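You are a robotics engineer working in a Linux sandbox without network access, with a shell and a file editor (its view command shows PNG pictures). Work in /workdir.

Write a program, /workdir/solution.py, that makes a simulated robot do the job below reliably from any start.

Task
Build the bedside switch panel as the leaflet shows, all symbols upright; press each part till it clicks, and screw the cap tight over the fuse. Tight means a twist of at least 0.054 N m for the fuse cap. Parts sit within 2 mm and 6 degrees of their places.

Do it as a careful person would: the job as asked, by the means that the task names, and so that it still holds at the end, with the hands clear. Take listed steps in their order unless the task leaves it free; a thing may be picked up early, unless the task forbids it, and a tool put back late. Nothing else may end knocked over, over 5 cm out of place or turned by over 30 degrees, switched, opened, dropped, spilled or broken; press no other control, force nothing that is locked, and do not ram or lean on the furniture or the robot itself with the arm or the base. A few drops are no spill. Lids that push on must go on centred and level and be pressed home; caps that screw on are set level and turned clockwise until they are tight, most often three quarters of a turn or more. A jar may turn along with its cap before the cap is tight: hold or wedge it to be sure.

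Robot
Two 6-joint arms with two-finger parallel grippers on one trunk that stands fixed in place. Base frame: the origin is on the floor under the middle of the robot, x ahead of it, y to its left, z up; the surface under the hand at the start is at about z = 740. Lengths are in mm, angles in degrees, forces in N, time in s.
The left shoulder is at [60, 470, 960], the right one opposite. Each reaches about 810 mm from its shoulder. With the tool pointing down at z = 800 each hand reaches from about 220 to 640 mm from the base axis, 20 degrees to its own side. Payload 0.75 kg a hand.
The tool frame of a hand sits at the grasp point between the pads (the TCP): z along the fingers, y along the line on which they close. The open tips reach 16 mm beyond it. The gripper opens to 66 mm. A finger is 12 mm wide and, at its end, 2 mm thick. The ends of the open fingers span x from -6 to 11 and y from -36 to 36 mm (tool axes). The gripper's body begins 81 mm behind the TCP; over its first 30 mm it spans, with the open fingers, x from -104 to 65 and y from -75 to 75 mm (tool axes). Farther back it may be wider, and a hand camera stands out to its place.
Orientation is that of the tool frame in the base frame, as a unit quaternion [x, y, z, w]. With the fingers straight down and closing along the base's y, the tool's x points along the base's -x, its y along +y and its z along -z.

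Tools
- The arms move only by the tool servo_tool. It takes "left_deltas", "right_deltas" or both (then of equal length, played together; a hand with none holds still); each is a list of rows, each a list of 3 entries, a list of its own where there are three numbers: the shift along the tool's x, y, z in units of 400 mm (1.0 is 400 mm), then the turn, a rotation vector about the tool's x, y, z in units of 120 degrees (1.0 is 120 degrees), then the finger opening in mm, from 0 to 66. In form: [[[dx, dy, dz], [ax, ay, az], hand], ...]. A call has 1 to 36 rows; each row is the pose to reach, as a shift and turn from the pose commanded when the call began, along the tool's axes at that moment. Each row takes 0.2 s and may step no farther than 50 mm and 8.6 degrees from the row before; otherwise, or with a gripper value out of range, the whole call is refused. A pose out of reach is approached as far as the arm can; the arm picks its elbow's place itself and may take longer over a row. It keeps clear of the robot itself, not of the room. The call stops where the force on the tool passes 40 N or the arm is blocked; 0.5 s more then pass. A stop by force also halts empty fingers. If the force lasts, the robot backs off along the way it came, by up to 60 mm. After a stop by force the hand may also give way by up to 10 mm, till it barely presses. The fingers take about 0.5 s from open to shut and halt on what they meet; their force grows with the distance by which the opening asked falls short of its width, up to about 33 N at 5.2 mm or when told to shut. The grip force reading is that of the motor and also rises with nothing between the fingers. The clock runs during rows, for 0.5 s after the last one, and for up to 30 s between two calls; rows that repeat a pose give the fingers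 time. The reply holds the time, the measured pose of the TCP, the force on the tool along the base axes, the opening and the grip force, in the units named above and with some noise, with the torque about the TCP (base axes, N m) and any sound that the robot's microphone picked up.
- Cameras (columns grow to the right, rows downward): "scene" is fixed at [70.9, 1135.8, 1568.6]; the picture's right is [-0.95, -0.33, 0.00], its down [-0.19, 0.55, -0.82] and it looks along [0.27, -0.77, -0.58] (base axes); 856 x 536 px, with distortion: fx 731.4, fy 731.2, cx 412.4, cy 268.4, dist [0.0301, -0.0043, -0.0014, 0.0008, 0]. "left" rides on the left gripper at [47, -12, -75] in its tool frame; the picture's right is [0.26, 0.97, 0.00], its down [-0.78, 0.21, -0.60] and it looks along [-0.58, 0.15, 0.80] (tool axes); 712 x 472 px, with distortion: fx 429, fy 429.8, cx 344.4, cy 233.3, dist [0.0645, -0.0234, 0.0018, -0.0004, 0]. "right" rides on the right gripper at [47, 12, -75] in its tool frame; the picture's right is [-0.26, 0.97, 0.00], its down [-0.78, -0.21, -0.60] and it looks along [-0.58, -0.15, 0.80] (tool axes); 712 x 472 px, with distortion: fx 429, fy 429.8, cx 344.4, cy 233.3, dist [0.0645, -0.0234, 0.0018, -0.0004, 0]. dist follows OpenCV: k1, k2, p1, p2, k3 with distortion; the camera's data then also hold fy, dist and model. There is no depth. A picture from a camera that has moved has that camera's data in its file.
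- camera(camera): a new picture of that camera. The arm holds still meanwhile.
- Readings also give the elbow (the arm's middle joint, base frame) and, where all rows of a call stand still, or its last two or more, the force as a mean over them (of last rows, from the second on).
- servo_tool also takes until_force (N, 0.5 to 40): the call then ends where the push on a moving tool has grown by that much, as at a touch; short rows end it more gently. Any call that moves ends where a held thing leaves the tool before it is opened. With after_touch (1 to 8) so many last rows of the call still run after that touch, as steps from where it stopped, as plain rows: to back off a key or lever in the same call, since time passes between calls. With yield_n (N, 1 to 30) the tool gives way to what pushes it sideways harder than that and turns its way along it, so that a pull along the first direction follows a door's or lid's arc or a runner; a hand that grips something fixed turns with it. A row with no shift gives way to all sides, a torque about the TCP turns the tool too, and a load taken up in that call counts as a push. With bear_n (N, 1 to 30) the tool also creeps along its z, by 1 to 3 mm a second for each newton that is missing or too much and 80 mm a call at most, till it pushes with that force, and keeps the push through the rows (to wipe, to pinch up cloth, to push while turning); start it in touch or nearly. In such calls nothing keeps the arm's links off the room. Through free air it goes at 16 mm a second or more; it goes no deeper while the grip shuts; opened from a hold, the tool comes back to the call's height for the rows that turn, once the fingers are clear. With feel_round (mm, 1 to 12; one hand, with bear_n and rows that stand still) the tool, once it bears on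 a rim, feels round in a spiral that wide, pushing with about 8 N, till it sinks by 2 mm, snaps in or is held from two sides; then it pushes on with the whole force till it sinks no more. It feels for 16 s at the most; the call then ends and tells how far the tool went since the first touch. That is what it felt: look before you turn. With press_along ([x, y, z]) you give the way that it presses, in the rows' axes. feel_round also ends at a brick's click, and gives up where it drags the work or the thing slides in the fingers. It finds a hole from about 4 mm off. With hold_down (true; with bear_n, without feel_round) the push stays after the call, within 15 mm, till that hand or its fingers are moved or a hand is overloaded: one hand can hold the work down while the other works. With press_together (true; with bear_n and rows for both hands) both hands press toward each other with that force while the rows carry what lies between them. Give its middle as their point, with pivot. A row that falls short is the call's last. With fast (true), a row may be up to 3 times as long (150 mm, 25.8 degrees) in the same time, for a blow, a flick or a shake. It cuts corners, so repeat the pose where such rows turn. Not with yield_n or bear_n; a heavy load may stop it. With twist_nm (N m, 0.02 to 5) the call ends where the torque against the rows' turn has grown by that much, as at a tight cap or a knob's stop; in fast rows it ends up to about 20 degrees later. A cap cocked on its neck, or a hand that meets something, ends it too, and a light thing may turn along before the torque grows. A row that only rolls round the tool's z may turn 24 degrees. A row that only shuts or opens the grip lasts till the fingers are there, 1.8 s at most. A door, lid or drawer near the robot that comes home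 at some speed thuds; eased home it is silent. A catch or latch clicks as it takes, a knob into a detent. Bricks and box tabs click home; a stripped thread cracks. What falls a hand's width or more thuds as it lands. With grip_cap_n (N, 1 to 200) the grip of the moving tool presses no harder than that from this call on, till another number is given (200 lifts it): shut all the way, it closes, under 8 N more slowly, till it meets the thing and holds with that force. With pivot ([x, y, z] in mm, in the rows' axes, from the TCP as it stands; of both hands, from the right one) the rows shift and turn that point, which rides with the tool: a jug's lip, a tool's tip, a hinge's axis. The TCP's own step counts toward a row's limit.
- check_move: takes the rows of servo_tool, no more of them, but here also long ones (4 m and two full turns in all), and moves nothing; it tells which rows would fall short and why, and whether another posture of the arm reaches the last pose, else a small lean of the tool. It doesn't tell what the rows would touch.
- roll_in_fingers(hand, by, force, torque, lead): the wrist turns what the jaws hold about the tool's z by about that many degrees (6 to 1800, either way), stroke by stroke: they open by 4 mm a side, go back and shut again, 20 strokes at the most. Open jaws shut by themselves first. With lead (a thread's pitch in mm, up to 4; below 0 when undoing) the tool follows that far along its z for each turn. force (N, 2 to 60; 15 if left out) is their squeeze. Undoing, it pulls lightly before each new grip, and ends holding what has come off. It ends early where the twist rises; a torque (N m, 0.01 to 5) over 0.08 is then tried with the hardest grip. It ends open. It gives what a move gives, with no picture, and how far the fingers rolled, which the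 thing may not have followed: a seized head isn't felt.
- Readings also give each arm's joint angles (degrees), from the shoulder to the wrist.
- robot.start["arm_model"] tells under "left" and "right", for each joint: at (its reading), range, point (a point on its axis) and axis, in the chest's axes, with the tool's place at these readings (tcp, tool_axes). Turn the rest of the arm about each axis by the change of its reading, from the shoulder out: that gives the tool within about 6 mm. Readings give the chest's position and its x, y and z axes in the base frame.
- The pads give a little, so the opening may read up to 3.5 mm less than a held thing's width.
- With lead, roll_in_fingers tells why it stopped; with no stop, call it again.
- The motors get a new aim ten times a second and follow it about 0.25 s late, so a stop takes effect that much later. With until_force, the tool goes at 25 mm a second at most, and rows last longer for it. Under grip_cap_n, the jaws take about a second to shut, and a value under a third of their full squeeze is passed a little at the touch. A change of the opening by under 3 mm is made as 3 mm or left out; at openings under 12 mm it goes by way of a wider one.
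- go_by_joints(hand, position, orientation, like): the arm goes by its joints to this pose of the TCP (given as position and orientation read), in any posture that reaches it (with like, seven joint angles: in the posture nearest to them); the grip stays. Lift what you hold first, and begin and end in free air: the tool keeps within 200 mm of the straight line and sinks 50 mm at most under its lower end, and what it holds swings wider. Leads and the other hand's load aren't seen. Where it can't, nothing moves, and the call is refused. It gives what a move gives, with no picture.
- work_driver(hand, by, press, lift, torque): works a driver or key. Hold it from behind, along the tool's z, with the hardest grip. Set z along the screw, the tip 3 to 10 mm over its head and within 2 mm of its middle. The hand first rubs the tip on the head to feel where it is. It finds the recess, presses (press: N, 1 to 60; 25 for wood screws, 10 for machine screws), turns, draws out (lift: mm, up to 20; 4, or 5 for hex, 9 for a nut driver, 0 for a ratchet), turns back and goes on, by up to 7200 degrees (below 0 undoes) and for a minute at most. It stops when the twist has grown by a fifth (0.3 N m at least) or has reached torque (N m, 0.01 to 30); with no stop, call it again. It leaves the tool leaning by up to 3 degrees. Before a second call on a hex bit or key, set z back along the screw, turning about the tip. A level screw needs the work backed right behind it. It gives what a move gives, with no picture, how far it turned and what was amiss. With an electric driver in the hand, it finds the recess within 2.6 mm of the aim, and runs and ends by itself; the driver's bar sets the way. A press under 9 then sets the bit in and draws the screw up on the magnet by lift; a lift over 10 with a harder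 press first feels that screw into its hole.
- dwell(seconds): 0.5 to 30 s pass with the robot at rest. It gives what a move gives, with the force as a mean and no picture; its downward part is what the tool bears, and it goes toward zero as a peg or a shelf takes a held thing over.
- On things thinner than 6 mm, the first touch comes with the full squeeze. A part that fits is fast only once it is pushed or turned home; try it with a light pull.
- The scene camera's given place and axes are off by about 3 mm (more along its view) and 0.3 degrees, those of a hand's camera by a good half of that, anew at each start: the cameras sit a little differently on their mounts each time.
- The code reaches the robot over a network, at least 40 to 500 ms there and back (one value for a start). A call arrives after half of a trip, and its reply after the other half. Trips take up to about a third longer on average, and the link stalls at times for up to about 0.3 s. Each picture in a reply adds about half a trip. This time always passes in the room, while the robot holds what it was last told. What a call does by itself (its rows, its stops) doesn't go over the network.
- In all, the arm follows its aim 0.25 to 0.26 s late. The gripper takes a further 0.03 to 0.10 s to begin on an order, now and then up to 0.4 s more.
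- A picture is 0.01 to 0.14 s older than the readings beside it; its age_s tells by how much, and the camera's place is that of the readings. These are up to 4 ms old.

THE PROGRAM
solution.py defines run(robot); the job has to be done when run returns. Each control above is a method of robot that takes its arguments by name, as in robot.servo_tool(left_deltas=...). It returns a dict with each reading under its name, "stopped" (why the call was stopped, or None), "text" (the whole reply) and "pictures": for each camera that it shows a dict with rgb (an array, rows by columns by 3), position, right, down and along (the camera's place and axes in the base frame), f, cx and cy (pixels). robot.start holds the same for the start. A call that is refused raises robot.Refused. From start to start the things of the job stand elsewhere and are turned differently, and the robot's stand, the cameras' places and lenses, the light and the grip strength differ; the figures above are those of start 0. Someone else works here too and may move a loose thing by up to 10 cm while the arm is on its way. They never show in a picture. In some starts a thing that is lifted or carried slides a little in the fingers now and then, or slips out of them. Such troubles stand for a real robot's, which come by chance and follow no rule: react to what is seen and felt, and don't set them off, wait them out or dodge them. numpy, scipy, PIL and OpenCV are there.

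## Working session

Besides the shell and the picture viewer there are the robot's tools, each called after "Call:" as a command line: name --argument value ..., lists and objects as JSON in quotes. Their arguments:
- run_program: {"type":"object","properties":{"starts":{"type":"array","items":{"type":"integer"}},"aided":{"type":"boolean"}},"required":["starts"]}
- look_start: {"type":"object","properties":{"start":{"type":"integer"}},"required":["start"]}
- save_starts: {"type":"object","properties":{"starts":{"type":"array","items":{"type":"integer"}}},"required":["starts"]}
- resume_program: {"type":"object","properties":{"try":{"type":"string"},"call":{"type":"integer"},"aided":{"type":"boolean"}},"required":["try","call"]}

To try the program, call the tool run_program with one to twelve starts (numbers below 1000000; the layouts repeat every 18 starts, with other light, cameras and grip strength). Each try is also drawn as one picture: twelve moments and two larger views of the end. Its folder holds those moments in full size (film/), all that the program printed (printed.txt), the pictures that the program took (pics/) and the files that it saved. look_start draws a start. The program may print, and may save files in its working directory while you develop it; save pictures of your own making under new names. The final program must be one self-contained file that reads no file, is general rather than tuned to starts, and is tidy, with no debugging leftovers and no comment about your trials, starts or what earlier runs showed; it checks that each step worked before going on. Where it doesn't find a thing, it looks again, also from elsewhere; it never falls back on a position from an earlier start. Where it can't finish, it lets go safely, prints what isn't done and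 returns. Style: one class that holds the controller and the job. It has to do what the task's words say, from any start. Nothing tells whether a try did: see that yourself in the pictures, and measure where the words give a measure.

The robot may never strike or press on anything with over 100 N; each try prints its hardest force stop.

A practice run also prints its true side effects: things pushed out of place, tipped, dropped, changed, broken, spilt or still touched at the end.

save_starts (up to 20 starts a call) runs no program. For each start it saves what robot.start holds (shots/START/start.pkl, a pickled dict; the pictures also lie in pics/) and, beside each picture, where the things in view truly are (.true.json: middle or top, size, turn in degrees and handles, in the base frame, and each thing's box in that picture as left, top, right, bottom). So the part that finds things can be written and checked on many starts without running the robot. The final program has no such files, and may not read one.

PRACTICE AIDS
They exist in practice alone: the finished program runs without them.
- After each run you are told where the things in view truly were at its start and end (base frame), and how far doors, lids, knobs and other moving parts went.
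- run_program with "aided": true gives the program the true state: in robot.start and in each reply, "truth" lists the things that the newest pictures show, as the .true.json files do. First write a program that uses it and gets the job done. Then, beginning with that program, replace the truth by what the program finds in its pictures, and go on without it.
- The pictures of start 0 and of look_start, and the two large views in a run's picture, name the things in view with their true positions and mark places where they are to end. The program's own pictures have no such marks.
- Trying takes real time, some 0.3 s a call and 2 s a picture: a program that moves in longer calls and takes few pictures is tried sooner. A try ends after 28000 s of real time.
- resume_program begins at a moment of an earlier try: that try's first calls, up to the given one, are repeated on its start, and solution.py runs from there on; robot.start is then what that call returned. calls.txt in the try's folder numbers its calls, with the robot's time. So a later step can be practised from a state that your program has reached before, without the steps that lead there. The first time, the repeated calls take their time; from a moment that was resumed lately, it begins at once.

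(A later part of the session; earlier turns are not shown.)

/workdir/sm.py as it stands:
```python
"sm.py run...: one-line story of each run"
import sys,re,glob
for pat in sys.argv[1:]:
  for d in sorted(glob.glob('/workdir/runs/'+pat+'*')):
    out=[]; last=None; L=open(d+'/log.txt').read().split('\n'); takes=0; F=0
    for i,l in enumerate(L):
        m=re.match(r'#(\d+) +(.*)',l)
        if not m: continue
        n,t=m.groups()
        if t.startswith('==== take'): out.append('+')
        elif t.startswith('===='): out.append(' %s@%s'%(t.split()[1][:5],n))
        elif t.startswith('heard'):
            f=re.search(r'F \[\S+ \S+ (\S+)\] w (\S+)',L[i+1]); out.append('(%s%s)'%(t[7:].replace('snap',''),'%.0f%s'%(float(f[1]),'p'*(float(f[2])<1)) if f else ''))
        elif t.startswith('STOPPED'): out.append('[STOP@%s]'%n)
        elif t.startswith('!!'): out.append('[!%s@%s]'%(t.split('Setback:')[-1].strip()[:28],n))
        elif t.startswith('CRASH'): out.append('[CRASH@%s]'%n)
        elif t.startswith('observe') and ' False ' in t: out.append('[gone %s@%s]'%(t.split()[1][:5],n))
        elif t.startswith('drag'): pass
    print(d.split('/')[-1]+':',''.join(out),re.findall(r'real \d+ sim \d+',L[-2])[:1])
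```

Call:
run_program --starts '[66,67,68,69]' --aided true

```text
start 66: the program ran to its end; ended at 1683 s after 917 calls; force stops 0; side effects: none; picture: runs/087_start66/film.png
truly, at the start (base frame, mm): switch panel base middle [572.0, -90.0, 766.0], turned -93.0 degrees; fuse middle [424.0, -394.0, 756.0], turned -97.0 degrees; grid frame middle [564.0, 144.0, 745.0], turned -90.0 degrees; light switch middle [447.0, 265.0, 751.0], turned -68.0 degrees; light switch middle [438.0, -102.0, 751.0], turned -28.0 degrees; lamp switch middle [313.0, -61.0, 751.0], turned 132.0 degrees; cooling switch middle [423.0, -251.0, 751.0], turned -9.0 degrees; fan regulator middle [621.0, -272.0, 761.0], turned 66.0 degrees; socket module middle [428.0, 163.0, 755.0], turned 39.0 degrees; charger module middle [512.0, -279.0, 751.0], turned -52.0 degrees; privacy switch middle [357.0, 252.0, 751.0], turned 141.0 degrees; housekeeping switch middle [377.0, -99.0, 751.0], turned -46.0 degrees; fuse holder middle [370.0, 14.0, 751.0], turned -176.0 degrees; fuse cap middle [361.0, -190.0, 749.0], turned -32.0 degrees; cover plate middle [618.0, -423.0, 745.0], turned 164.0 degrees; regulator knob middle [328.0, -310.0, 747.0], turned -109.0 degrees
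truly, at the end (base frame, mm): switch panel base middle [376.0, -83.0, 766.0], turned -107.0 degrees; grid frame middle [376.0, -83.0, 793.0], turned -107.0 degrees; light switch middle [426.0, -40.0, 795.0], turned -107.0 degrees; light switch middle [419.0, -61.0, 795.0], turned -107.0 degrees; lamp switch middle [413.0, -83.0, 795.0], turned -107.0 degrees; cooling switch middle [406.0, -104.0, 795.0], turned -107.0 degrees; fan regulator middle [396.0, -137.0, 798.0], turned -107.0 degrees; socket module middle [356.0, -30.0, 793.0], turned -108.0 degrees; charger module middle [346.0, -62.0, 793.0], turned -108.0 degrees; privacy switch middle [339.0, -84.0, 795.0], turned -107.0 degrees; housekeeping switch middle [332.0, -105.0, 795.0], turned -107.0 degrees; fuse holder middle [326.0, -127.0, 795.0], turned -107.0 degrees; fuse cap middle [326.0, -127.0, 818.0], turned 74.0 degrees; cover plate middle [376.0, -83.0, 799.0], turned -107.0 degrees; regulator knob middle [396.0, -137.0, 816.0], turned -177.0 degrees; breakfast box left front ear middle [362.0, 508.0, 741.0], turned to -0.0 degrees (shut 90.0, open 0.0)
truly, parts that move: breakfast box left front ear turns from 90 (shut) to 0 (open) degrees: -0 at the start, -0 to -0 on the way, -0 at the end
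cap there is no way to take it
The panel is built.

start 67: the program ran to its end; ended at 1408 s after 852 calls; force stops 0; side effects: none; picture: runs/087_start67/film.png
truly, at the start (base frame, mm): switch panel base middle [589.0, 83.0, 766.0], turned -92.0 degrees; fuse middle [494.0, -227.0, 756.0], turned -95.0 degrees; grid frame middle [599.0, 414.0, 745.0], turned 89.0 degrees; light switch middle [514.0, 246.0, 751.0], turned 154.0 degrees; light switch middle [387.0, -46.0, 751.0], turned 105.0 degrees; lamp switch middle [374.0, 349.0, 751.0], turned 41.0 degrees; cooling switch middle [444.0, 433.0, 751.0], turned -94.0 degrees; fan regulator middle [325.0, 254.0, 761.0], turned 151.0 degrees; socket module middle [409.0, 182.0, 755.0], turned -167.0 degrees; charger module middle [352.0, -296.0, 751.0], turned 170.0 degrees; privacy switch middle [595.0, 254.0, 751.0], turned 59.0 degrees; housekeeping switch middle [436.0, 67.0, 751.0], turned 140.0 degrees; fuse holder middle [353.0, 426.0, 751.0], turned -56.0 degrees; fuse cap middle [521.0, -128.0, 749.0], turned -159.0 degrees; cover plate middle [640.0, -182.0, 745.0], turned -106.0 degrees; regulator knob middle [428.0, -122.0, 747.0], turned 52.0 degrees
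truly, at the end (base frame, mm): switch panel base middle [366.0, 35.0, 766.0], turned -93.0 degrees; grid frame middle [366.0, 35.0, 793.0], turned -93.0 degrees; light switch middle [403.0, 67.0, 795.0], turned -93.0 degrees; light switch middle [404.0, 90.0, 795.0], turned -93.0 degrees; lamp switch middle [402.0, 45.0, 795.0], turned -93.0 degrees; cooling switch middle [401.0, 22.0, 795.0], turned -93.0 degrees; fan regulator middle [399.0, -11.0, 798.0], turned -92.0 degrees; socket module middle [333.0, 82.0, 793.0], turned -93.0 degrees; charger module middle [332.0, 48.0, 793.0], turned -93.0 degrees; privacy switch middle [331.0, 26.0, 795.0], turned -93.0 degrees; housekeeping switch middle [330.0, 3.0, 795.0], turned -93.0 degrees; fuse holder middle [329.0, -19.0, 795.0], turned -93.0 degrees; fuse cap middle [329.0, -19.0, 818.0], turned -168.0 degrees; cover plate middle [366.0, 35.0, 799.0], turned -93.0 degrees; regulator knob middle [399.0, -11.0, 816.0], turned 48.0 degrees; pickle pot middle [424.0, 567.0, 759.0], turned -90.0 degrees
truly, parts that move: breakfast box left front ear turns from 90 (shut) to 0 (open) degrees: -0 at the start, -0 to -0 on the way, -0 at the end; breakfast box inner wall turns from 90 (shut) to 0 (open) degrees: -0 at the start, -0 to -0 on the way, -0 at the end
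The panel is built.

start 68: the program ran to its end; ended at 1897 s after 968 calls; force stops 0; side effects: none; picture: runs/087_start68/film.png
truly, at the start (base frame, mm): switch panel base middle [610.0, -205.0, 766.0], turned -97.0 degrees; fuse middle [449.0, -564.0, 756.0], turned -115.0 degrees; grid frame middle [583.0, 40.0, 745.0], turned -83.0 degrees; light switch middle [337.0, 29.0, 751.0], turned 136.0 degrees; light switch middle [407.0, -370.0, 751.0], turned 140.0 degrees; lamp switch middle [390.0, -219.0, 751.0], turned 6.0 degrees; cooling switch middle [525.0, 193.0, 751.0], turned -68.0 degrees; fan regulator middle [357.0, -296.0, 761.0], turned -12.0 degrees; socket module middle [439.0, 194.0, 756.0], turned -153.0 degrees; charger module middle [433.0, -5.0, 751.0], turned 67.0 degrees; privacy switch middle [445.0, 70.0, 751.0], turned -123.0 degrees; housekeeping switch middle [308.0, -422.0, 751.0], turned 41.0 degrees; fuse holder middle [340.0, 132.0, 751.0], turned -75.0 degrees; fuse cap middle [621.0, -379.0, 759.0], turned -176.0 degrees; cover plate middle [614.0, -454.0, 745.0], turned -95.0 degrees; regulator knob middle [471.0, -342.0, 747.0], turned 63.0 degrees
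truly, at the end (base frame, mm): switch panel base middle [377.0, -38.0, 766.0], turned -92.0 degrees; fuse middle [341.0, -93.0, 811.0], turned -11.0 degrees; grid frame middle [377.0, -38.0, 793.0], turned -92.0 degrees; light switch middle [414.0, 18.0, 795.0], turned -92.0 degrees; light switch middle [413.0, -5.0, 795.0], turned -92.0 degrees; lamp switch middle [413.0, -27.0, 795.0], turned -92.0 degrees; cooling switch middle [412.0, -50.0, 795.0], turned -92.0 degrees; fan regulator middle [411.0, -84.0, 798.0], turned -92.0 degrees; socket module middle [344.0, 8.0, 793.0], turned -92.0 degrees; charger module middle [343.0, -25.0, 793.0], turned -92.0 degrees; privacy switch middle [342.0, -48.0, 795.0], turned -92.0 degrees; housekeeping switch middle [341.0, -70.0, 795.0], turned -92.0 degrees; fuse holder middle [341.0, -93.0, 795.0], turned -91.0 degrees; fuse cap middle [341.0, -93.0, 818.0], turned -60.0 degrees; cover plate middle [377.0, -38.0, 799.0], turned -92.0 degrees; regulator knob middle [411.0, -84.0, 816.0], turned 67.0 degrees
The panel is built.

start 69: the program ran to its end; ended at 1545 s after 975 calls; force stops 0; side effects: none; picture: runs/087_start69/film.png
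truly, at the start (base frame, mm): switch panel base middle [570.0, 150.0, 766.0], turned -87.0 degrees; fuse middle [409.0, -204.0, 756.0], turned -93.0 degrees; grid frame middle [547.0, 384.0, 745.0], turned -166.0 degrees; light switch middle [421.0, 200.0, 751.0], turned 23.0 degrees; light switch middle [360.0, -311.0, 751.0], turned 129.0 degrees; lamp switch middle [367.0, 301.0, 751.0], turned -128.0 degrees; cooling switch middle [354.0, -98.0, 751.0], turned 169.0 degrees; fan regulator middle [413.0, 17.0, 761.0], turned -123.0 degrees; socket module middle [345.0, 223.0, 755.0], turned -10.0 degrees; charger module middle [425.0, -99.0, 751.0], turned 128.0 degrees; privacy switch middle [331.0, 385.0, 751.0], turned -149.0 degrees; housekeeping switch middle [360.0, 120.0, 751.0], turned 26.0 degrees; fuse holder middle [328.0, -32.0, 751.0], turned 94.0 degrees; fuse cap middle [542.0, -80.0, 748.0], turned -162.0 degrees; cover plate middle [587.0, -120.0, 745.0], turned -72.0 degrees; regulator knob middle [554.0, -6.0, 747.0], turned 146.0 degrees
truly, at the end (base frame, mm): switch panel base middle [367.0, 65.0, 766.0], turned -91.0 degrees; fuse middle [331.0, 9.0, 811.0], turned -34.0 degrees; grid frame middle [367.0, 65.0, 793.0], turned -91.0 degrees; light switch middle [402.0, 99.0, 795.0], turned -91.0 degrees; light switch middle [402.0, 121.0, 795.0], turned -91.0 degrees; lamp switch middle [402.0, 76.0, 795.0], turned -91.0 degrees; cooling switch middle [402.0, 54.0, 795.0], turned -91.0 degrees; fan regulator middle [401.0, 20.0, 798.0], turned -90.0 degrees; socket module middle [332.0, 111.0, 793.0], turned -91.0 degrees; charger module middle [332.0, 77.0, 793.0], turned -91.0 degrees; privacy switch middle [332.0, 55.0, 795.0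], turned -91.0 degrees; housekeeping switch middle [331.0, 32.0, 795.0], turned -90.0 degrees; fuse holder middle [331.0, 10.0, 795.0], turned -91.0 degrees; fuse cap middle [331.0, 10.0, 818.0], turned 104.0 degrees; cover plate middle [367.0, 65.0, 799.0], turned -91.0 degrees; regulator knob middle [401.0, 20.0, 816.0], turned 123.0 degrees
The panel is built.
```

```bash
cd /workdir && cp -r src src_bak_087 && ls && python3 sm.py 087; grep FINAL runs/087*/log.txt
```

```text
C004.pkl
C005.pkl
__pycache__
aimv.py
an1.py
an10.py
an11.py
an12.py
an13.py
an14.py
an15.py
an16.py
an17.py
an18.py
an19.py
an2.py
an20.py
an21.py
an22.py
an23.py
an24.py
an25.py
an26.py
an27.py
an28.py
an29.py
an3.py
an30.py
an31.py
an32.py
an33.py
an34.py
an35.py
an36.py
an37.py
an38.py
an39.py
an3b.py
an4.py
an40.py
an41.py
an42.py
an43.py
an44.py
an45.py
an46.py
an47.py
an48.py
an49.py
an5.py
an50.py
an51.py
an52.py
an53.py
an54.py
an55.py
an56.py
an57.py
an58.py
an59.py
an6.py
an60.py
an61.py
an62.py
an7.py
an8.py
an9.py
cal10.pkl
cov.py
crop.py
dev.py
devwrap.py
e1.py
e2.py
e3.py
e4.py
e5.py
e6.py
e7.py
e8.py
ed.py
exp.py
exp2.py
fit0.py
kin.py
lg.sh
log.txt
mk.py
mont.py
mount.pkl
off.py
p1.py
pics
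q.pkl
runs
s1.py
s2.py
sdrop.py
shots
show.py
sm.py
snd.py
solution.py
src
src_bak_040
src_bak_045
src_bak_055
src_bak_063
src_bak_068
src_bak_070
src_bak_073
src_bak_076
src_bak_082
src_bak_085
src_bak_087
start0
t.py
tr.py
truth.py
v
vis0.py
087_start66:  surve@0 base@75+++++ frame@175 inser@182(25p) light@220++ inser@254(21) light@272 inser@280(22) lamp@341 inser@348(21p) cooli@374++ inser@406(32p) regul@433 inser@440(25) socke@458 inser@468() charg@486++ inser@524(29) priva@543+ inser@563(17) house@580 inser@588(28) holde@606+ inser@629(25) cover@644 inser@653(33p) fuse@676 inser@684 cap@699[gone cap@701][!there is no way to take it@711]+[gone cap@719]+ inser@750 turn@758 knob@891 inser@898(22) clear@914 end@917 end@917 ['real 2062 sim 1682']
087_start67:  surve@0 base@75+++ frame@152 inser@160(25) light@178 inser@188(29p) light@222++ inser@258(27p) lamp@285++ inser@316(28) cooli@333++ inser@366(24) regul@384 inser@390(20) socke@407 inser@413(25) charg@430+ inser@452(24) priva@470++ inser@506(20) house@522+ inser@543(26p) holde@571++ inser@601(27) cover@618 inser@628(28p) fuse@654 inser@662 cap@675 inser@683 turn@692 knob@826 inser@833(25) clear@849 end@852 end@852 ['real 1773 sim 1408']
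087_start68:  surve@0 base@73++++++ frame@198 inser@204(21p) light@229 inser@235(19) light@249++ inser@279(16) lamp@295 inser@301(27p) cooli@327++++ inser@394(19) regul@411 inser@417(22) socke@434 inser@443(28p) charg@471+ inser@490(30p) priva@514+++ inser@565(24) house@580++ inser@609(29p) holde@635+++ inser@682() cover@698+ inser@716(24p) fuse@742 inser@750 cap@796 inser@802 turn@811 knob@942 inser@951(19) clear@965 end@968 end@968 ['real 2250 sim 1896']
087_start69:  surve@0 base@75+++++++[gone knob@177]+ frame@239 inser@248() light@265++ inser@301(30p) light@329 inser@336(22p) lamp@359++ inser@391(26) cooli@409+ inser@431(26) regul@450 inser@456(24) socke@472 inser@478(24) charg@493++ inser@530(31p) priva@560++ inser@594(26p) house@620 inser@627(32p) holde@652 inser@659(30p) cover@688 inser@697(27p) fuse@747 inser@752 cap@765++ inser@805 turn@814 knob@945 inser@954(25) clear@972 end@975 end@975 ['real 1968 sim 1545']
runs/087_start66/log.txt:#917 FINAL [] 0.86
runs/087_start67/log.txt:#852 FINAL ['fuse unseen'] 0.90
runs/087_start68/log.txt:#968 FINAL [] 0.90
runs/087_start69/log.txt:#975 FINAL [] 0.84
```

```bash
cd /workdir && grep "check fuse" runs/087*/log.txt; W=200 ./lg.sh 087_start66 695 752 '.' | head -120; cat lg.sh
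```

```text
runs/087_start66/log.txt:#699   check fuse True | true fuse d=[6.2 4.8 0.1] y-85 t0 z798.0
runs/087_start67/log.txt:#675   check fuse True | true fuse d=[-3.2 0.2 0.1] y-68 t0 z798.0
runs/087_start68/log.txt:#796   check fuse True | true fuse d=[-2.1 1.0 0.1] y-9 t0 z798.0
runs/087_start69/log.txt:#765   check fuse True | true fuse d=[2.2 -1.1 0.1] y-31 t0 z798.0
#695     slide push 0.0 miss [-0.2 0.3 0.5] F [0.8 -0.6 2.9] w 3.8
#699   aim 0.82/791 panel moved [0.7 -0.3 0.7 0.2 -0.0 0.0]
#699   check fuse True | true fuse d=[6.2 4.8 0.1] y-85 t0 z798.0
#699 ==== cap real 1582 sim 1336
#699   plan cap right lean 0 q [34.0 27.0 116.0 -1.0 39.0 123.0] -> None 0.1s
#701   observe cap False 0.06/77 [370.4 -260.0 0.0] y0.0 t0.0 known moved 0.0 0.0 | true cap d=[-19.6 -52.0 0.5] y-141 t0 z740.0
#711   observe cap True 0.57/153 [396.9 -203.3 -0.0] y1.6 t0.0 known moved 0.5 2.3 | true cap d=[6.9 4.7 0.5] y-141 t0 z740.0
#711 !! SETBACK <run_path>.Setback: there is no way to take it
#717   observe cap True 0.59/231 [396.3 -203.6 0.0] y-176.5 t0.0 known moved 0.7 5.1 | true cap d=[6.3 4.4 0.5] y-141 t0 z740.0
#717   hindrance of cap None
#717 ==== take cap real 1614 sim 1371
#717   plan cap right lean 12 q [35.0 29.0 112.0 12.0 32.0 -47.0] -> [415.0 -260.0 0.0] y120.0 t0.0 4.0s
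#719   observe cap False 0.41/78 [396.3 -203.6 0.0] y70.1 t0.0 known moved 0.0 0.0 | true cap d=[6.3 4.4 0.5] y-141 t0 z740.0
#729   observe cap True 0.57/152 [396.9 -203.3 -0.0] y2.2 t0.0 known moved 0.7 1.9 | true cap d=[6.9 4.7 0.5] y-141 t0 z740.0
#729   plan cap right lean 49 q [19.0 34.0 126.0 99.0 43.0 -154.0] -> [490.0 -215.0 0.0] y160.0 t0.0 2.9s
#731   observe cap True 0.60/78 [396.6 -202.7 -0.0] y173.1 t0.0 known moved 0.7 3.5 | true cap d=[6.6 5.3 0.5] y-141 t0 z740.0
#738   hold cap w 16.0 0.87/56 [-0.3 -0.4 0.5 0.1 -0.4 -0.0] | true cap d=[6.4 5.0 0.5] y-154 t0 z764.0
#740     slide push 0.0 miss [1.6 1.8 0.2] F [-4.9 -1.4 5.8] w 16.0
#742 ==== take cap real 1663 sim 1418
#742   plan cap right lean 0 q [31.0 44.0 80.0 -1.0 57.0 -101.0] -> None 0.0s
#744   observe cap True 0.73/77 [491.5 -212.9 0.0] y160.3 t0.0 known moved 0.3 0.3 | true cap d=[5.5 5.1 0.5] y-154 t0 z740.0
#750 ==== insert cap real 1673 sim 1430
#752   hold cap w 16.2 0.56/39 [-0.0 0.2 0.7 -0.0 -0.0 0.1] | true cap d=[4.5 3.6 0.1] y-106 t0 z837.0
#752   aim 0.72/346 panel moved [0.4 -0.6 0.5 -0.2 -0.1 0.1]
#!/bin/bash
# lg.sh run [from] [to] [pattern]
awk -F'[# ]' -v a=${2:-0} -v b=${3:-99999} '!/^#/ || ($2>=a && $2<=b)' runs/$1/log.txt | grep -v "  find" | grep -E "${4:-.}" | cut -c1-${W:-150}
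```

```bash
cd /workdir && cat src/l_job.py
```

```text
    # ------------------------------------------------------------ fitting the parts

    def see_panel(self, pictures, part, strict=True):
        """Takes the panel's pose from pictures in which a part hides some of it. False if too little shows."""
        fit = self.fit(self.panel, pictures, NEAR, others=[part], reach=7)
        shown = fit.count >= 60 and fit.share >= 0.5
        if strict and fit.count >= 60 and not shown:
            self.panel.checked = False
            raise Setback('the panel is not as it was')
        self.seen = fit.pose if shown else self.panel.pose
        self.panel.pose = shift(*self.seen[:2, 3], TABLE) @ turn('z', heading(self.seen))
        return shown

    def peek(self, hand, picture):
        """Looks at the panel from aside, past a held part that hides it in a picture, and comes back."""
        held, start = self.arms[hand].held, self.tool(hand)
        moves = np.array([shift(*move) for move in product(range(-120, 121, 60), range(-120, 121, 60), (30, 70))])
        moves = np.vstack([moves[np.isfinite(self.effort(hand, moves @ start))], shift(z=20)[None]])
        shown = [len(self.seen_edges(picture, move @ self.camera(picture), self.panel, self.panel.pose,
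                                     [Record(shape=held.shape, pose=move @ held.pose)])) for move in moves]
        self.travel(hand, moves[np.argmax(np.minimum(shown, 150) - norm(moves[:, :3, 3], axis=1) / 4)] @ start)
        self.see_panel([self.snap(hand)], held)
        self.travel(hand, start)

    def choose_seat(self, hand):
        """The pose on the panel that suits the arm best for the held part; for the cap, one that leaves it a turn."""
        arm = self.arms[hand]
        seats = self.seats(arm.held, np.eye(4))
        poses = self.panel.pose @ seats @ arm.grip
        q = self.angles(hand, poses)
        way = abs(q[:, 5] - 120 * SIDE[hand]) / 50 if arm.held.kind == 'cap' else abs(q - arm.q).sum(-1) / 1000
        cost = np.nan_to_num(self.effort(hand, poses) + way, nan=np.inf, posinf=np.inf)
        if not np.isfinite(cost.min()):
            raise Setback('its seat is out of reach')
        return seats[cost.argmin()]

    def sink(self, hand, tool):
        """Lowers the held part gently to a pose, wiggling it if it catches. False if it stays above."""
        self.slide(hand, tool, step=1.5, push=0)
        for down, across in WIGGLES.get(self.arms[hand].held.kind, WIGGLES['module']):
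            above = self.miss(hand, tool)[2]
            if above > 2.7 and down > 3:
                self.wiggle(hand, tool, down, across)
            elif above > 2.7:
                self.wiggle(hand, shift(z=above - 0.5) @ tool, down, across)
                self.slide(hand, tool, step=1.5, push=0)
        return self.miss(hand, tool)[2] <= 2.7

    def enter(self, hand, seat):
        """Lowers the held part into its seat, anew if it catches, and presses it in if the grip is fit for that.
        Gives the tool's pose for the seat."""
        arm, snaps = self.arms[hand], self.snaps
        kind, taken = arm.held.kind, arm.grip
        hover, stages, depths = STAGES.get(kind, STAGES['module'])
        firm = kind not in ('cover', 'fuse', 'cap') and norm(taken[:2, 3]) < 50
        self.travel(hand, shift(z=hover) @ self.panel.pose @ seat @ taken)
        inward = unit((shoulder(hand) - centre(arm.held)) * [1, 1, 0])
        for count, (near, aside) in enumerate(AIMS[:None if kind in ROUND else 8]):
            picture = self.check_hold(hand, None if count % 3 == 2 else taken)
            if arm.grip[2, 2] > -0.55:
                raise Setback('it has turned too far in the fingers')
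            if not self.see_panel([picture], arm.held):
                self.peek(hand, picture)
            tool = self.seen @ seat @ arm.grip
            aim = shift(*(near * inward + aside * np.cross(Z, inward))) @ tool
            if all(self.settle(hand, shift(z=height) @ aim, 0.6, 3, step=4) and self.miss(hand, aim)[2] < height + 3
                   for height in stages) and all(self.sink(hand, shift(z=height) @ aim) for height in depths):
                tool = shift(*self.miss(hand, tool)[:2] / 2) @ tool
                if not firm or self.snaps > snaps or self.press(hand, tool, 22) < 5 or self.snaps > snaps:
                    return tool
            self.slide(hand, shift(z=hover - self.miss(hand, aim)[2]) @ self.tool(hand), step=10)
        raise Setback('it does not go in')

    def press(self, hand, tool, limit, rise=5):
        """Presses down toward a pose, harder and harder up to a force, till something clicks. Gives the gap left."""
        arm, snaps = self.arms[hand], self.snaps
        for push in range(2, 60, rise):
            if not self.slide(hand, tool, push=-push * Z, step=4):
                return self.miss(hand, tool)[2]
            if self.snaps > snaps or not 0.4 * push - 4 < arm.force[2] < limit:
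                break
        gap = self.miss(hand, tool)[2]
        self.follow(hand, [arm.q] * 4, push=-np.linspace(0.7 * push, 1, 4)[:, None] * Z)
        return gap

    def point_at(self, hand, point):
        """Brings shut fingers over a point of the panel, if need be the other hand's. Gives the hand and its pose."""
        bearings, leans = (grid.ravel() for grid in np.meshgrid(np.arange(0, 360, 15), (0, -12, 12, 25)))
        for hand, panel in ((hand, self.seen), (self.other(hand), self.panel.pose)):
            poses = shift(z=7 * np.sin(np.radians(abs(leans)))) @ tool_at(apply(panel, point)[0], bearings, leans)
            cost = self.effort(hand, poses) + abs(self.angles(hand, poses) - self.arms[hand].q).sum(-1) / 300
            if np.isfinite(cost).any():
                tool = poses[np.nanargmin(cost + abs(leans) / 20)]
                self.travel(hand, shift(z=26) @ tool, 0)
                self.settle(hand, shift(z=14) @ tool, 1.2, 2, step=7)
                return hand, tool
        raise Setback('that is out of reach')

    def press_on(self, hand, point, limit=40, rise=5, wiggles=(4, 6, 8)):
        """Presses on a point of the panel, wiggling what stands too high there. Gives the gap left."""
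        snaps, (hand, tool) = self.snaps, self.point_at(hand, point)
        self.slide(hand, tool, step=3, push=-2 * Z)
        for across in wiggles:
            if self.miss(hand, tool)[2] > 6:
                self.wiggle(hand, shift(z=5) @ tool, 5, across)
        gap = self.miss(hand, tool)[2]
        if gap <= 6 and self.snaps == snaps:
            gap = self.press(hand, tool, limit, rise)
        self.slide(hand, shift(z=35) @ tool, step=15)
        return gap

    def press_home(self, hand, thing, tries):
        """Presses on a part that stands in its seat till something clicks. False if it stands too high for that."""
        snaps = self.snaps
        for x, rise in ((0, 5), (0, 13), (45, 13), (-45, 13), (0, 22))[:tries]:
            point = apply(thing.seat, np.array([x * (thing.kind in PLATES), 0, top(thing.kind)]))[0]
            if self.snaps == snaps and self.press_on(hand, point, 40, rise, (4, 6, 8) * (thing.kind not in PLATES)) > 6:
                return False
        return True

    def misfit(self, plate, panel):
        """Three points on top of a plate, in the panel's frame, and how far each is from where it belongs."""
        points = prism([(0, 0), (-50, 0), (50, 0)], top(plate.kind))
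        lying, seats = inv(panel) @ plate.pose, self.seats(plate, np.eye(4))
        at = apply(lying, points)
        return at, at - apply(seats[apart(seats, lying)[1].argmin()], points)

    def square_up(self, hand, plate):
        """Looks how a plate lies on the panel and drags it with the fingertips till it has sunk into its seat."""
        plate.fallen = True
        for drags in range(7):
            pictures = self.find_aloft(plate, hand, plate.pose)
            if not pictures:
                break
            self.see_panel(pictures, plate, strict=False)
            at, off = self.misfit(plate, self.seen)
            aside, sunk = norm(off[:, :2], axis=1), off[:, 2].max() < 3.5
            if sunk and aside.max() < 2 + 0.8 * drags:  # little of the base shows under a plate
                return
            if aside.max() > 15:
                break
            k = np.argmax(aside + [0.7, 0, 0])
            way = -self.seen[:3, :3] @ (off[k] * [1, 1, 0])
            finger, tool = self.point_at(hand, at[k])
            self.slide(finger, tool, step=3, push=-3 * Z)
            tool = shift(*way + 2.5 * (not sunk) * unit(way)) @ self.tool(finger)
            self.slide(finger, tool, step=0.6, push=4 * (unit(way) - Z))
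            self.slide(finger, shift(z=35) @ self.tool(finger), step=15)
        raise Setback('it lies askew')

    def loose(self):
        """How many of the fitted parts have not clicked, or have sprung loose again."""
        return sum(part.fitted and part.kind not in ('fuse', 'cap') for part in self.parts) + self.pops - self.snaps

    def secure(self):
        """Presses on the fitted parts in turn, the likeliest first, till none is loose."""
        fitted = [part for part in self.parts if part.fitted]
        for thing in fitted[-1:] + fitted[:1] + fitted[-2:0:-1]:
            above = [part for part in fitted if norm(part.seat[:2, 3] - thing.seat[:2, 3]) < 1][-1]
            if self.loose() > 0 and above.kind != 'fuse':
                self.press_home(self.nearer_hand((self.panel.pose @ thing.seat)[:3, 3]), above, 2)

    def rolls(self, hand, tool, way):
        """Poses in which the tool goes round the cap's neck as far as the wrist can; way 1 is clockwise."""
        neck = (self.panel.pose @ self.part('cap').seat)[:3, 3]
        poses = shift(*neck) @ turn('z', -way * np.arange(6, 300, 6)) @ shift(*-neck) @ tool
        return poses[np.minimum.accumulate(np.minimum(self.room(hand, poses) + 4,
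                                                      150 - abs(self.angles(hand, poses)[:, 5]))
                                           + 20 * (np.arange(len(poses)) < 3)) > 0]

    def take_cap_anew(self, hand, way):
        """Lets go of the cap on its neck, turns the wrist against the way and takes the cap again."""
        cap = self.part('cap')
        self.fingers(hand, 34)
        for stage in ('turn', 'centre'):
            self.see_panel([self.snap(hand)], cap)
            tool = tool_at((self.seen @ cap.seat)[:3, 3] + 8 * Z, heading(self.tool(hand)))
            cap.pose = self.panel.pose @ cap.seat
            self.settle(hand, tool, 0.6, 3, step=5)
            if stage == 'turn':
                self.follow(hand, self.angles(hand, np.vstack([tool[None], self.rolls(hand, tool, -way)])))
        if self.fingers(hand, 0) < 10:
            cap.fallen, cap.checked = True, False
            self.release(hand, 66)
            raise Setback('it is not on its neck')
        return tool

    def turn_cap(self, hand, tool, way, most):
        """Turns the cap on its neck by so many degrees, or till it stands firm against two grips running.
        Gives the angle."""
        arm, twists, firm = self.arms[hand], [], 0
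        for _ in range(12):
            poses, width, begun = self.rolls(hand, tool, way), arm.width, len(twists)
            for k in range(0, len(poses) - 1, 2):
                pair = shift(z=-way * k / 40) @ poses[k:k + 2]
                free = self.follow(hand, self.angles(hand, pair), push=-3 * Z) and arm.width > width - 1.5
                twists.append(way * arm.twist)
                if not free or len(twists) > max(8, begun + 2) and np.mean(twists[-3:]) > np.median(twists) + 0.06:
                    firm += 1
                    break
                if 12 * len(twists) > most:
                    return most
            else:
                firm = 0
            if firm == 2:
                break
            tool = self.take_cap_anew(hand, way)
        return 12 * len(twists)

    def screw(self, hand, tool):
        """Screws the cap, which stands on its neck, tight, and feels whether it has come down."""
        arm = self.arms[hand]
        cap, arm.held = arm.held, None
        angle = self.turn_cap(hand, shift(z=3.8) @ tool, 1, 1500)
        self.release(hand, 30)
        cap.pose = self.panel.pose @ cap.seat
        if abs(self.press_on(hand, apply(cap.seat, 19 * Z)[0], 5)) > 2.2:
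            self.slide(hand, shift(z=-45) @ self.tool(hand), 34, step=6)
            self.turn_cap(hand, self.take_cap_anew(hand, -1), -1, angle % 1500 + 30)
            arm.held, arm.hold, arm.grip = cap, arm.width, inv(shift(z=4) @ cap.pose) @ self.tool(hand)
            raise Setback('it does not take the thread')

    def fuse_is_in(self, hand):
        """Looks whether the fuse stands in its holder: it is light and grey, its holder yellow and the hole dark."""
        fuse = self.part('fuse')
        fuse.pose = self.panel.pose @ fuse.seat
        for view in ((0, -15), (-30, 10), (30, 20)):
            for picture in self.views(hand, centre(fuse), 150, [view]):
                self.see_panel([picture], fuse)
                pixels = project(picture, self.camera(picture), apply(self.seen @ fuse.seat, prism(circle(1), 20, 25)))
                tone = sample(np.float32(picture.tone), pixels[None])[0]
                if ((tone[:, 1] > -0.25) & (tone[:, 2] > -0.6)).mean() > 0.25:
                    return True
        fuse.fallen, fuse.checked = True, False
        return False

    def insert(self, thing, hand):
        """Fits the held part."""
        arm, snaps = self.arms[hand], self.snaps
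        tool = self.enter(hand, self.choose_seat(hand))
        if thing.kind == 'cap':
            self.screw(hand, tool)
        else:
            self.release(hand, arm.width + 9)
        if thing.kind == 'fuse' and not self.fuse_is_in(hand):
            raise Setback('it is not in its holder')
        if self.snaps == snaps and thing.kind not in ('fuse', 'cap'):
            self.finish(thing, hand)
        self.count_in(thing, True)

    def finish(self, thing, hand):
        """Presses home a part that lies at its seat."""
        if thing.kind in PLATES:
            self.square_up(hand, thing)
        self.count_in(thing, True)
        if not self.press_home(hand, thing, 5):
            self.count_in(thing, False)
            raise Setback('it does not go down')

    def count_in(self, thing, fitted):
        """Counts a part that is at its seat as one with the panel, or as loose."""
        thing.pose, thing.fitted, thing.fallen, thing.checked = self.panel.pose @ thing.seat, fitted, not fitted, False
        added = [(colour, apply(part.seat, solid))
                 for part in self.parts if part.fitted for colour, solid in part.shape.solids]
        self.panel.shape = make_shape(*SHAPES['base'].solids, *added, step=4)

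    def install(self, thing):
        """Takes a part from where it lies to its seat, changing the grip on the table as often as need be."""
        if thing.fitted:
            return
        if not self.moored:
            self.bring_base()
        if thing.kind == 'fuse' and thing.fallen and thing.pose is not None and not thing.checked \
                and apart(thing.pose, self.panel.pose @ thing.seat)[0] < 35 and self.fuse_is_in('right'):
            return self.count_in(thing, True)
        for other in self.parts:
            lost = other.pose is None or other.fallen and not other.checked
            if lost and (other is thing or thing.kind in PLATES and not other.fitted):
                self.relocate(other)
        if thing.kind in PLATES and norm(self.misfit(thing, self.panel.pose)[1][:, :2], axis=1).max() < 12:
            return self.finish(thing, self.nearer_hand(centre(thing)))
        self.unload(thing)
        for _ in range(10):
            plan = self.take(thing, lambda: self.plan(thing))
            if plan.spot is None:
                return self.insert(thing, plan.hand)
            self.put(plan.hand, plan.spot)
        raise Setback('no grip leads to its seat')

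    # ------------------------------------------------------------ the job

    def find_big(self, big, pictures):
        """Finds the big parts by their colours and calibrates roughly on them, by turns, since each helps the other.
        A place at which no edges bear a part out is passed over in the next turn."""
        refuted = []
        for _ in range(3):
            for thing in big:
                thing.pose = next((pose for _, pose in self.search(thing, pictures, (380, 700, -560, 560))
                                   if all(apart(pose, other)[0] > 40 for other in refuted)), None)
            found = [thing for thing in big if thing.pose is not None]
            good, _ = self.calibrate_by(pictures, found, rough=True)
            refuted = [thing.pose for thing in found if not any(sighting.thing is thing for sighting in good)]
        if refuted or len(found) < len(big):
            raise Setback('the big parts are not all to be seen')

    def prepare(self):
        """Surveys the table, calibrates both arms on the big parts and finds the small ones."""
        big, skew = [self.panel, self.part('frame'), self.part('cover')], (0, 25, -25)[self.setbacks]
        pictures = self.survey('right', skew) + self.survey('left', skew)
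        self.find_big(big, pictures)
        for hand, plate in (('left', big[1]), ('right', big[2])):
            pictures += self.views(hand, centre(plate), 235, ((-75, -10), (-25, 15), (25, -30), (75, -10)))
            pictures += self.views(hand, centre(self.panel), 270, ((0, -10),))
        for _ in range(2):
            good, share = self.calibrate_by(pictures, big)
        if share < 0.75 or min(sum(sighting.hand == hand for sighting in good) for hand in SIDE) < 6 \
                or min(sum(sighting.thing is thing for sighting in good) for thing in big) < 2:
            raise Setback('the pictures do not agree')
        self.brim = self.find_brim(pictures)
        self.find(self.part('fuse'), pictures, AREA)
        self.share_out(pictures)
        for thing, picture in product(self.parts, pictures):
            if thing.kind in WIDE and thing.pose is not None and not thing.known:
                self.read_face(thing, picture)
        for thing in self.parts:
            thing.known = thing.checked = False
        for thing in big:
            thing.checked = True
        self.carve(pictures)
        for kind in ('knob', 'cap'):
            self.track_down(self.part(kind), pictures, AREA)
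        self.carve(pictures)
        self.keep(good)

    def attempt(self, what, step, *arguments, tries=10):
        """Does a step, starting it again after a setback. False if it never worked."""
        for self.setbacks in range(tries):
            try:
                self.recover()
                step(*arguments)
                return True
            except Exception as setback:
                self.report(what, setback)
        return False

    @staticmethod
    def report(what, setback):
        print(f'{what}: {setback}')

    def recover(self):
        """Makes sure of the panel's place and empties the hands."""
        if self.moored and not self.panel.checked:
            self.relocate(self.panel)
            self.moored = self.part('frame').fitted  # a bare base is pulled back
        for hand, arm in self.arms.items():
            if arm.held:
                self.put_away(hand)
        thing, self.blocked = self.blocked, None
        if thing and thing.pose is not None:
            self.make_room(thing)

    def retire(self):
        """Takes the hands clear; from there one of them has a last look at the panel."""
        self.park('left')
        pictures = self.views('right', centre(self.panel), 400, [(0, 0)]) if self.panel.checked else []
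        if not pictures:
            self.park('right')
        elif self.fit(self.panel, pictures, NEAR, reach=7).share < 0.4:
            print('The panel does not look as it should.')

    def run(self):
        ready = bool(self.sightings) or self.attempt('survey', self.prepare, tries=3)
        ready = ready and (self.moored or self.attempt('base', self.bring_base, tries=12))
        for thing in self.parts:
            loose = self.loose()
            ready = ready and (thing.fitted or self.attempt(thing.kind, self.install, thing))
            if self.loose() > max(loose, 0):
                self.attempt('pressing what is loose', self.secure, tries=2)
        self.moored = False
        self.attempt('clearing the hands', self.retire, tries=3)
        left = [thing.kind for thing in self.parts if not thing.fitted]
        if left:
            print('Not fitted: ' + ', '.join(left))
        if self.loose() > 0:
            print('A part has not clicked home.')
        elif not left:
            print('The panel is built.')


def run(robot):
    PanelBuilder(robot).run()
```

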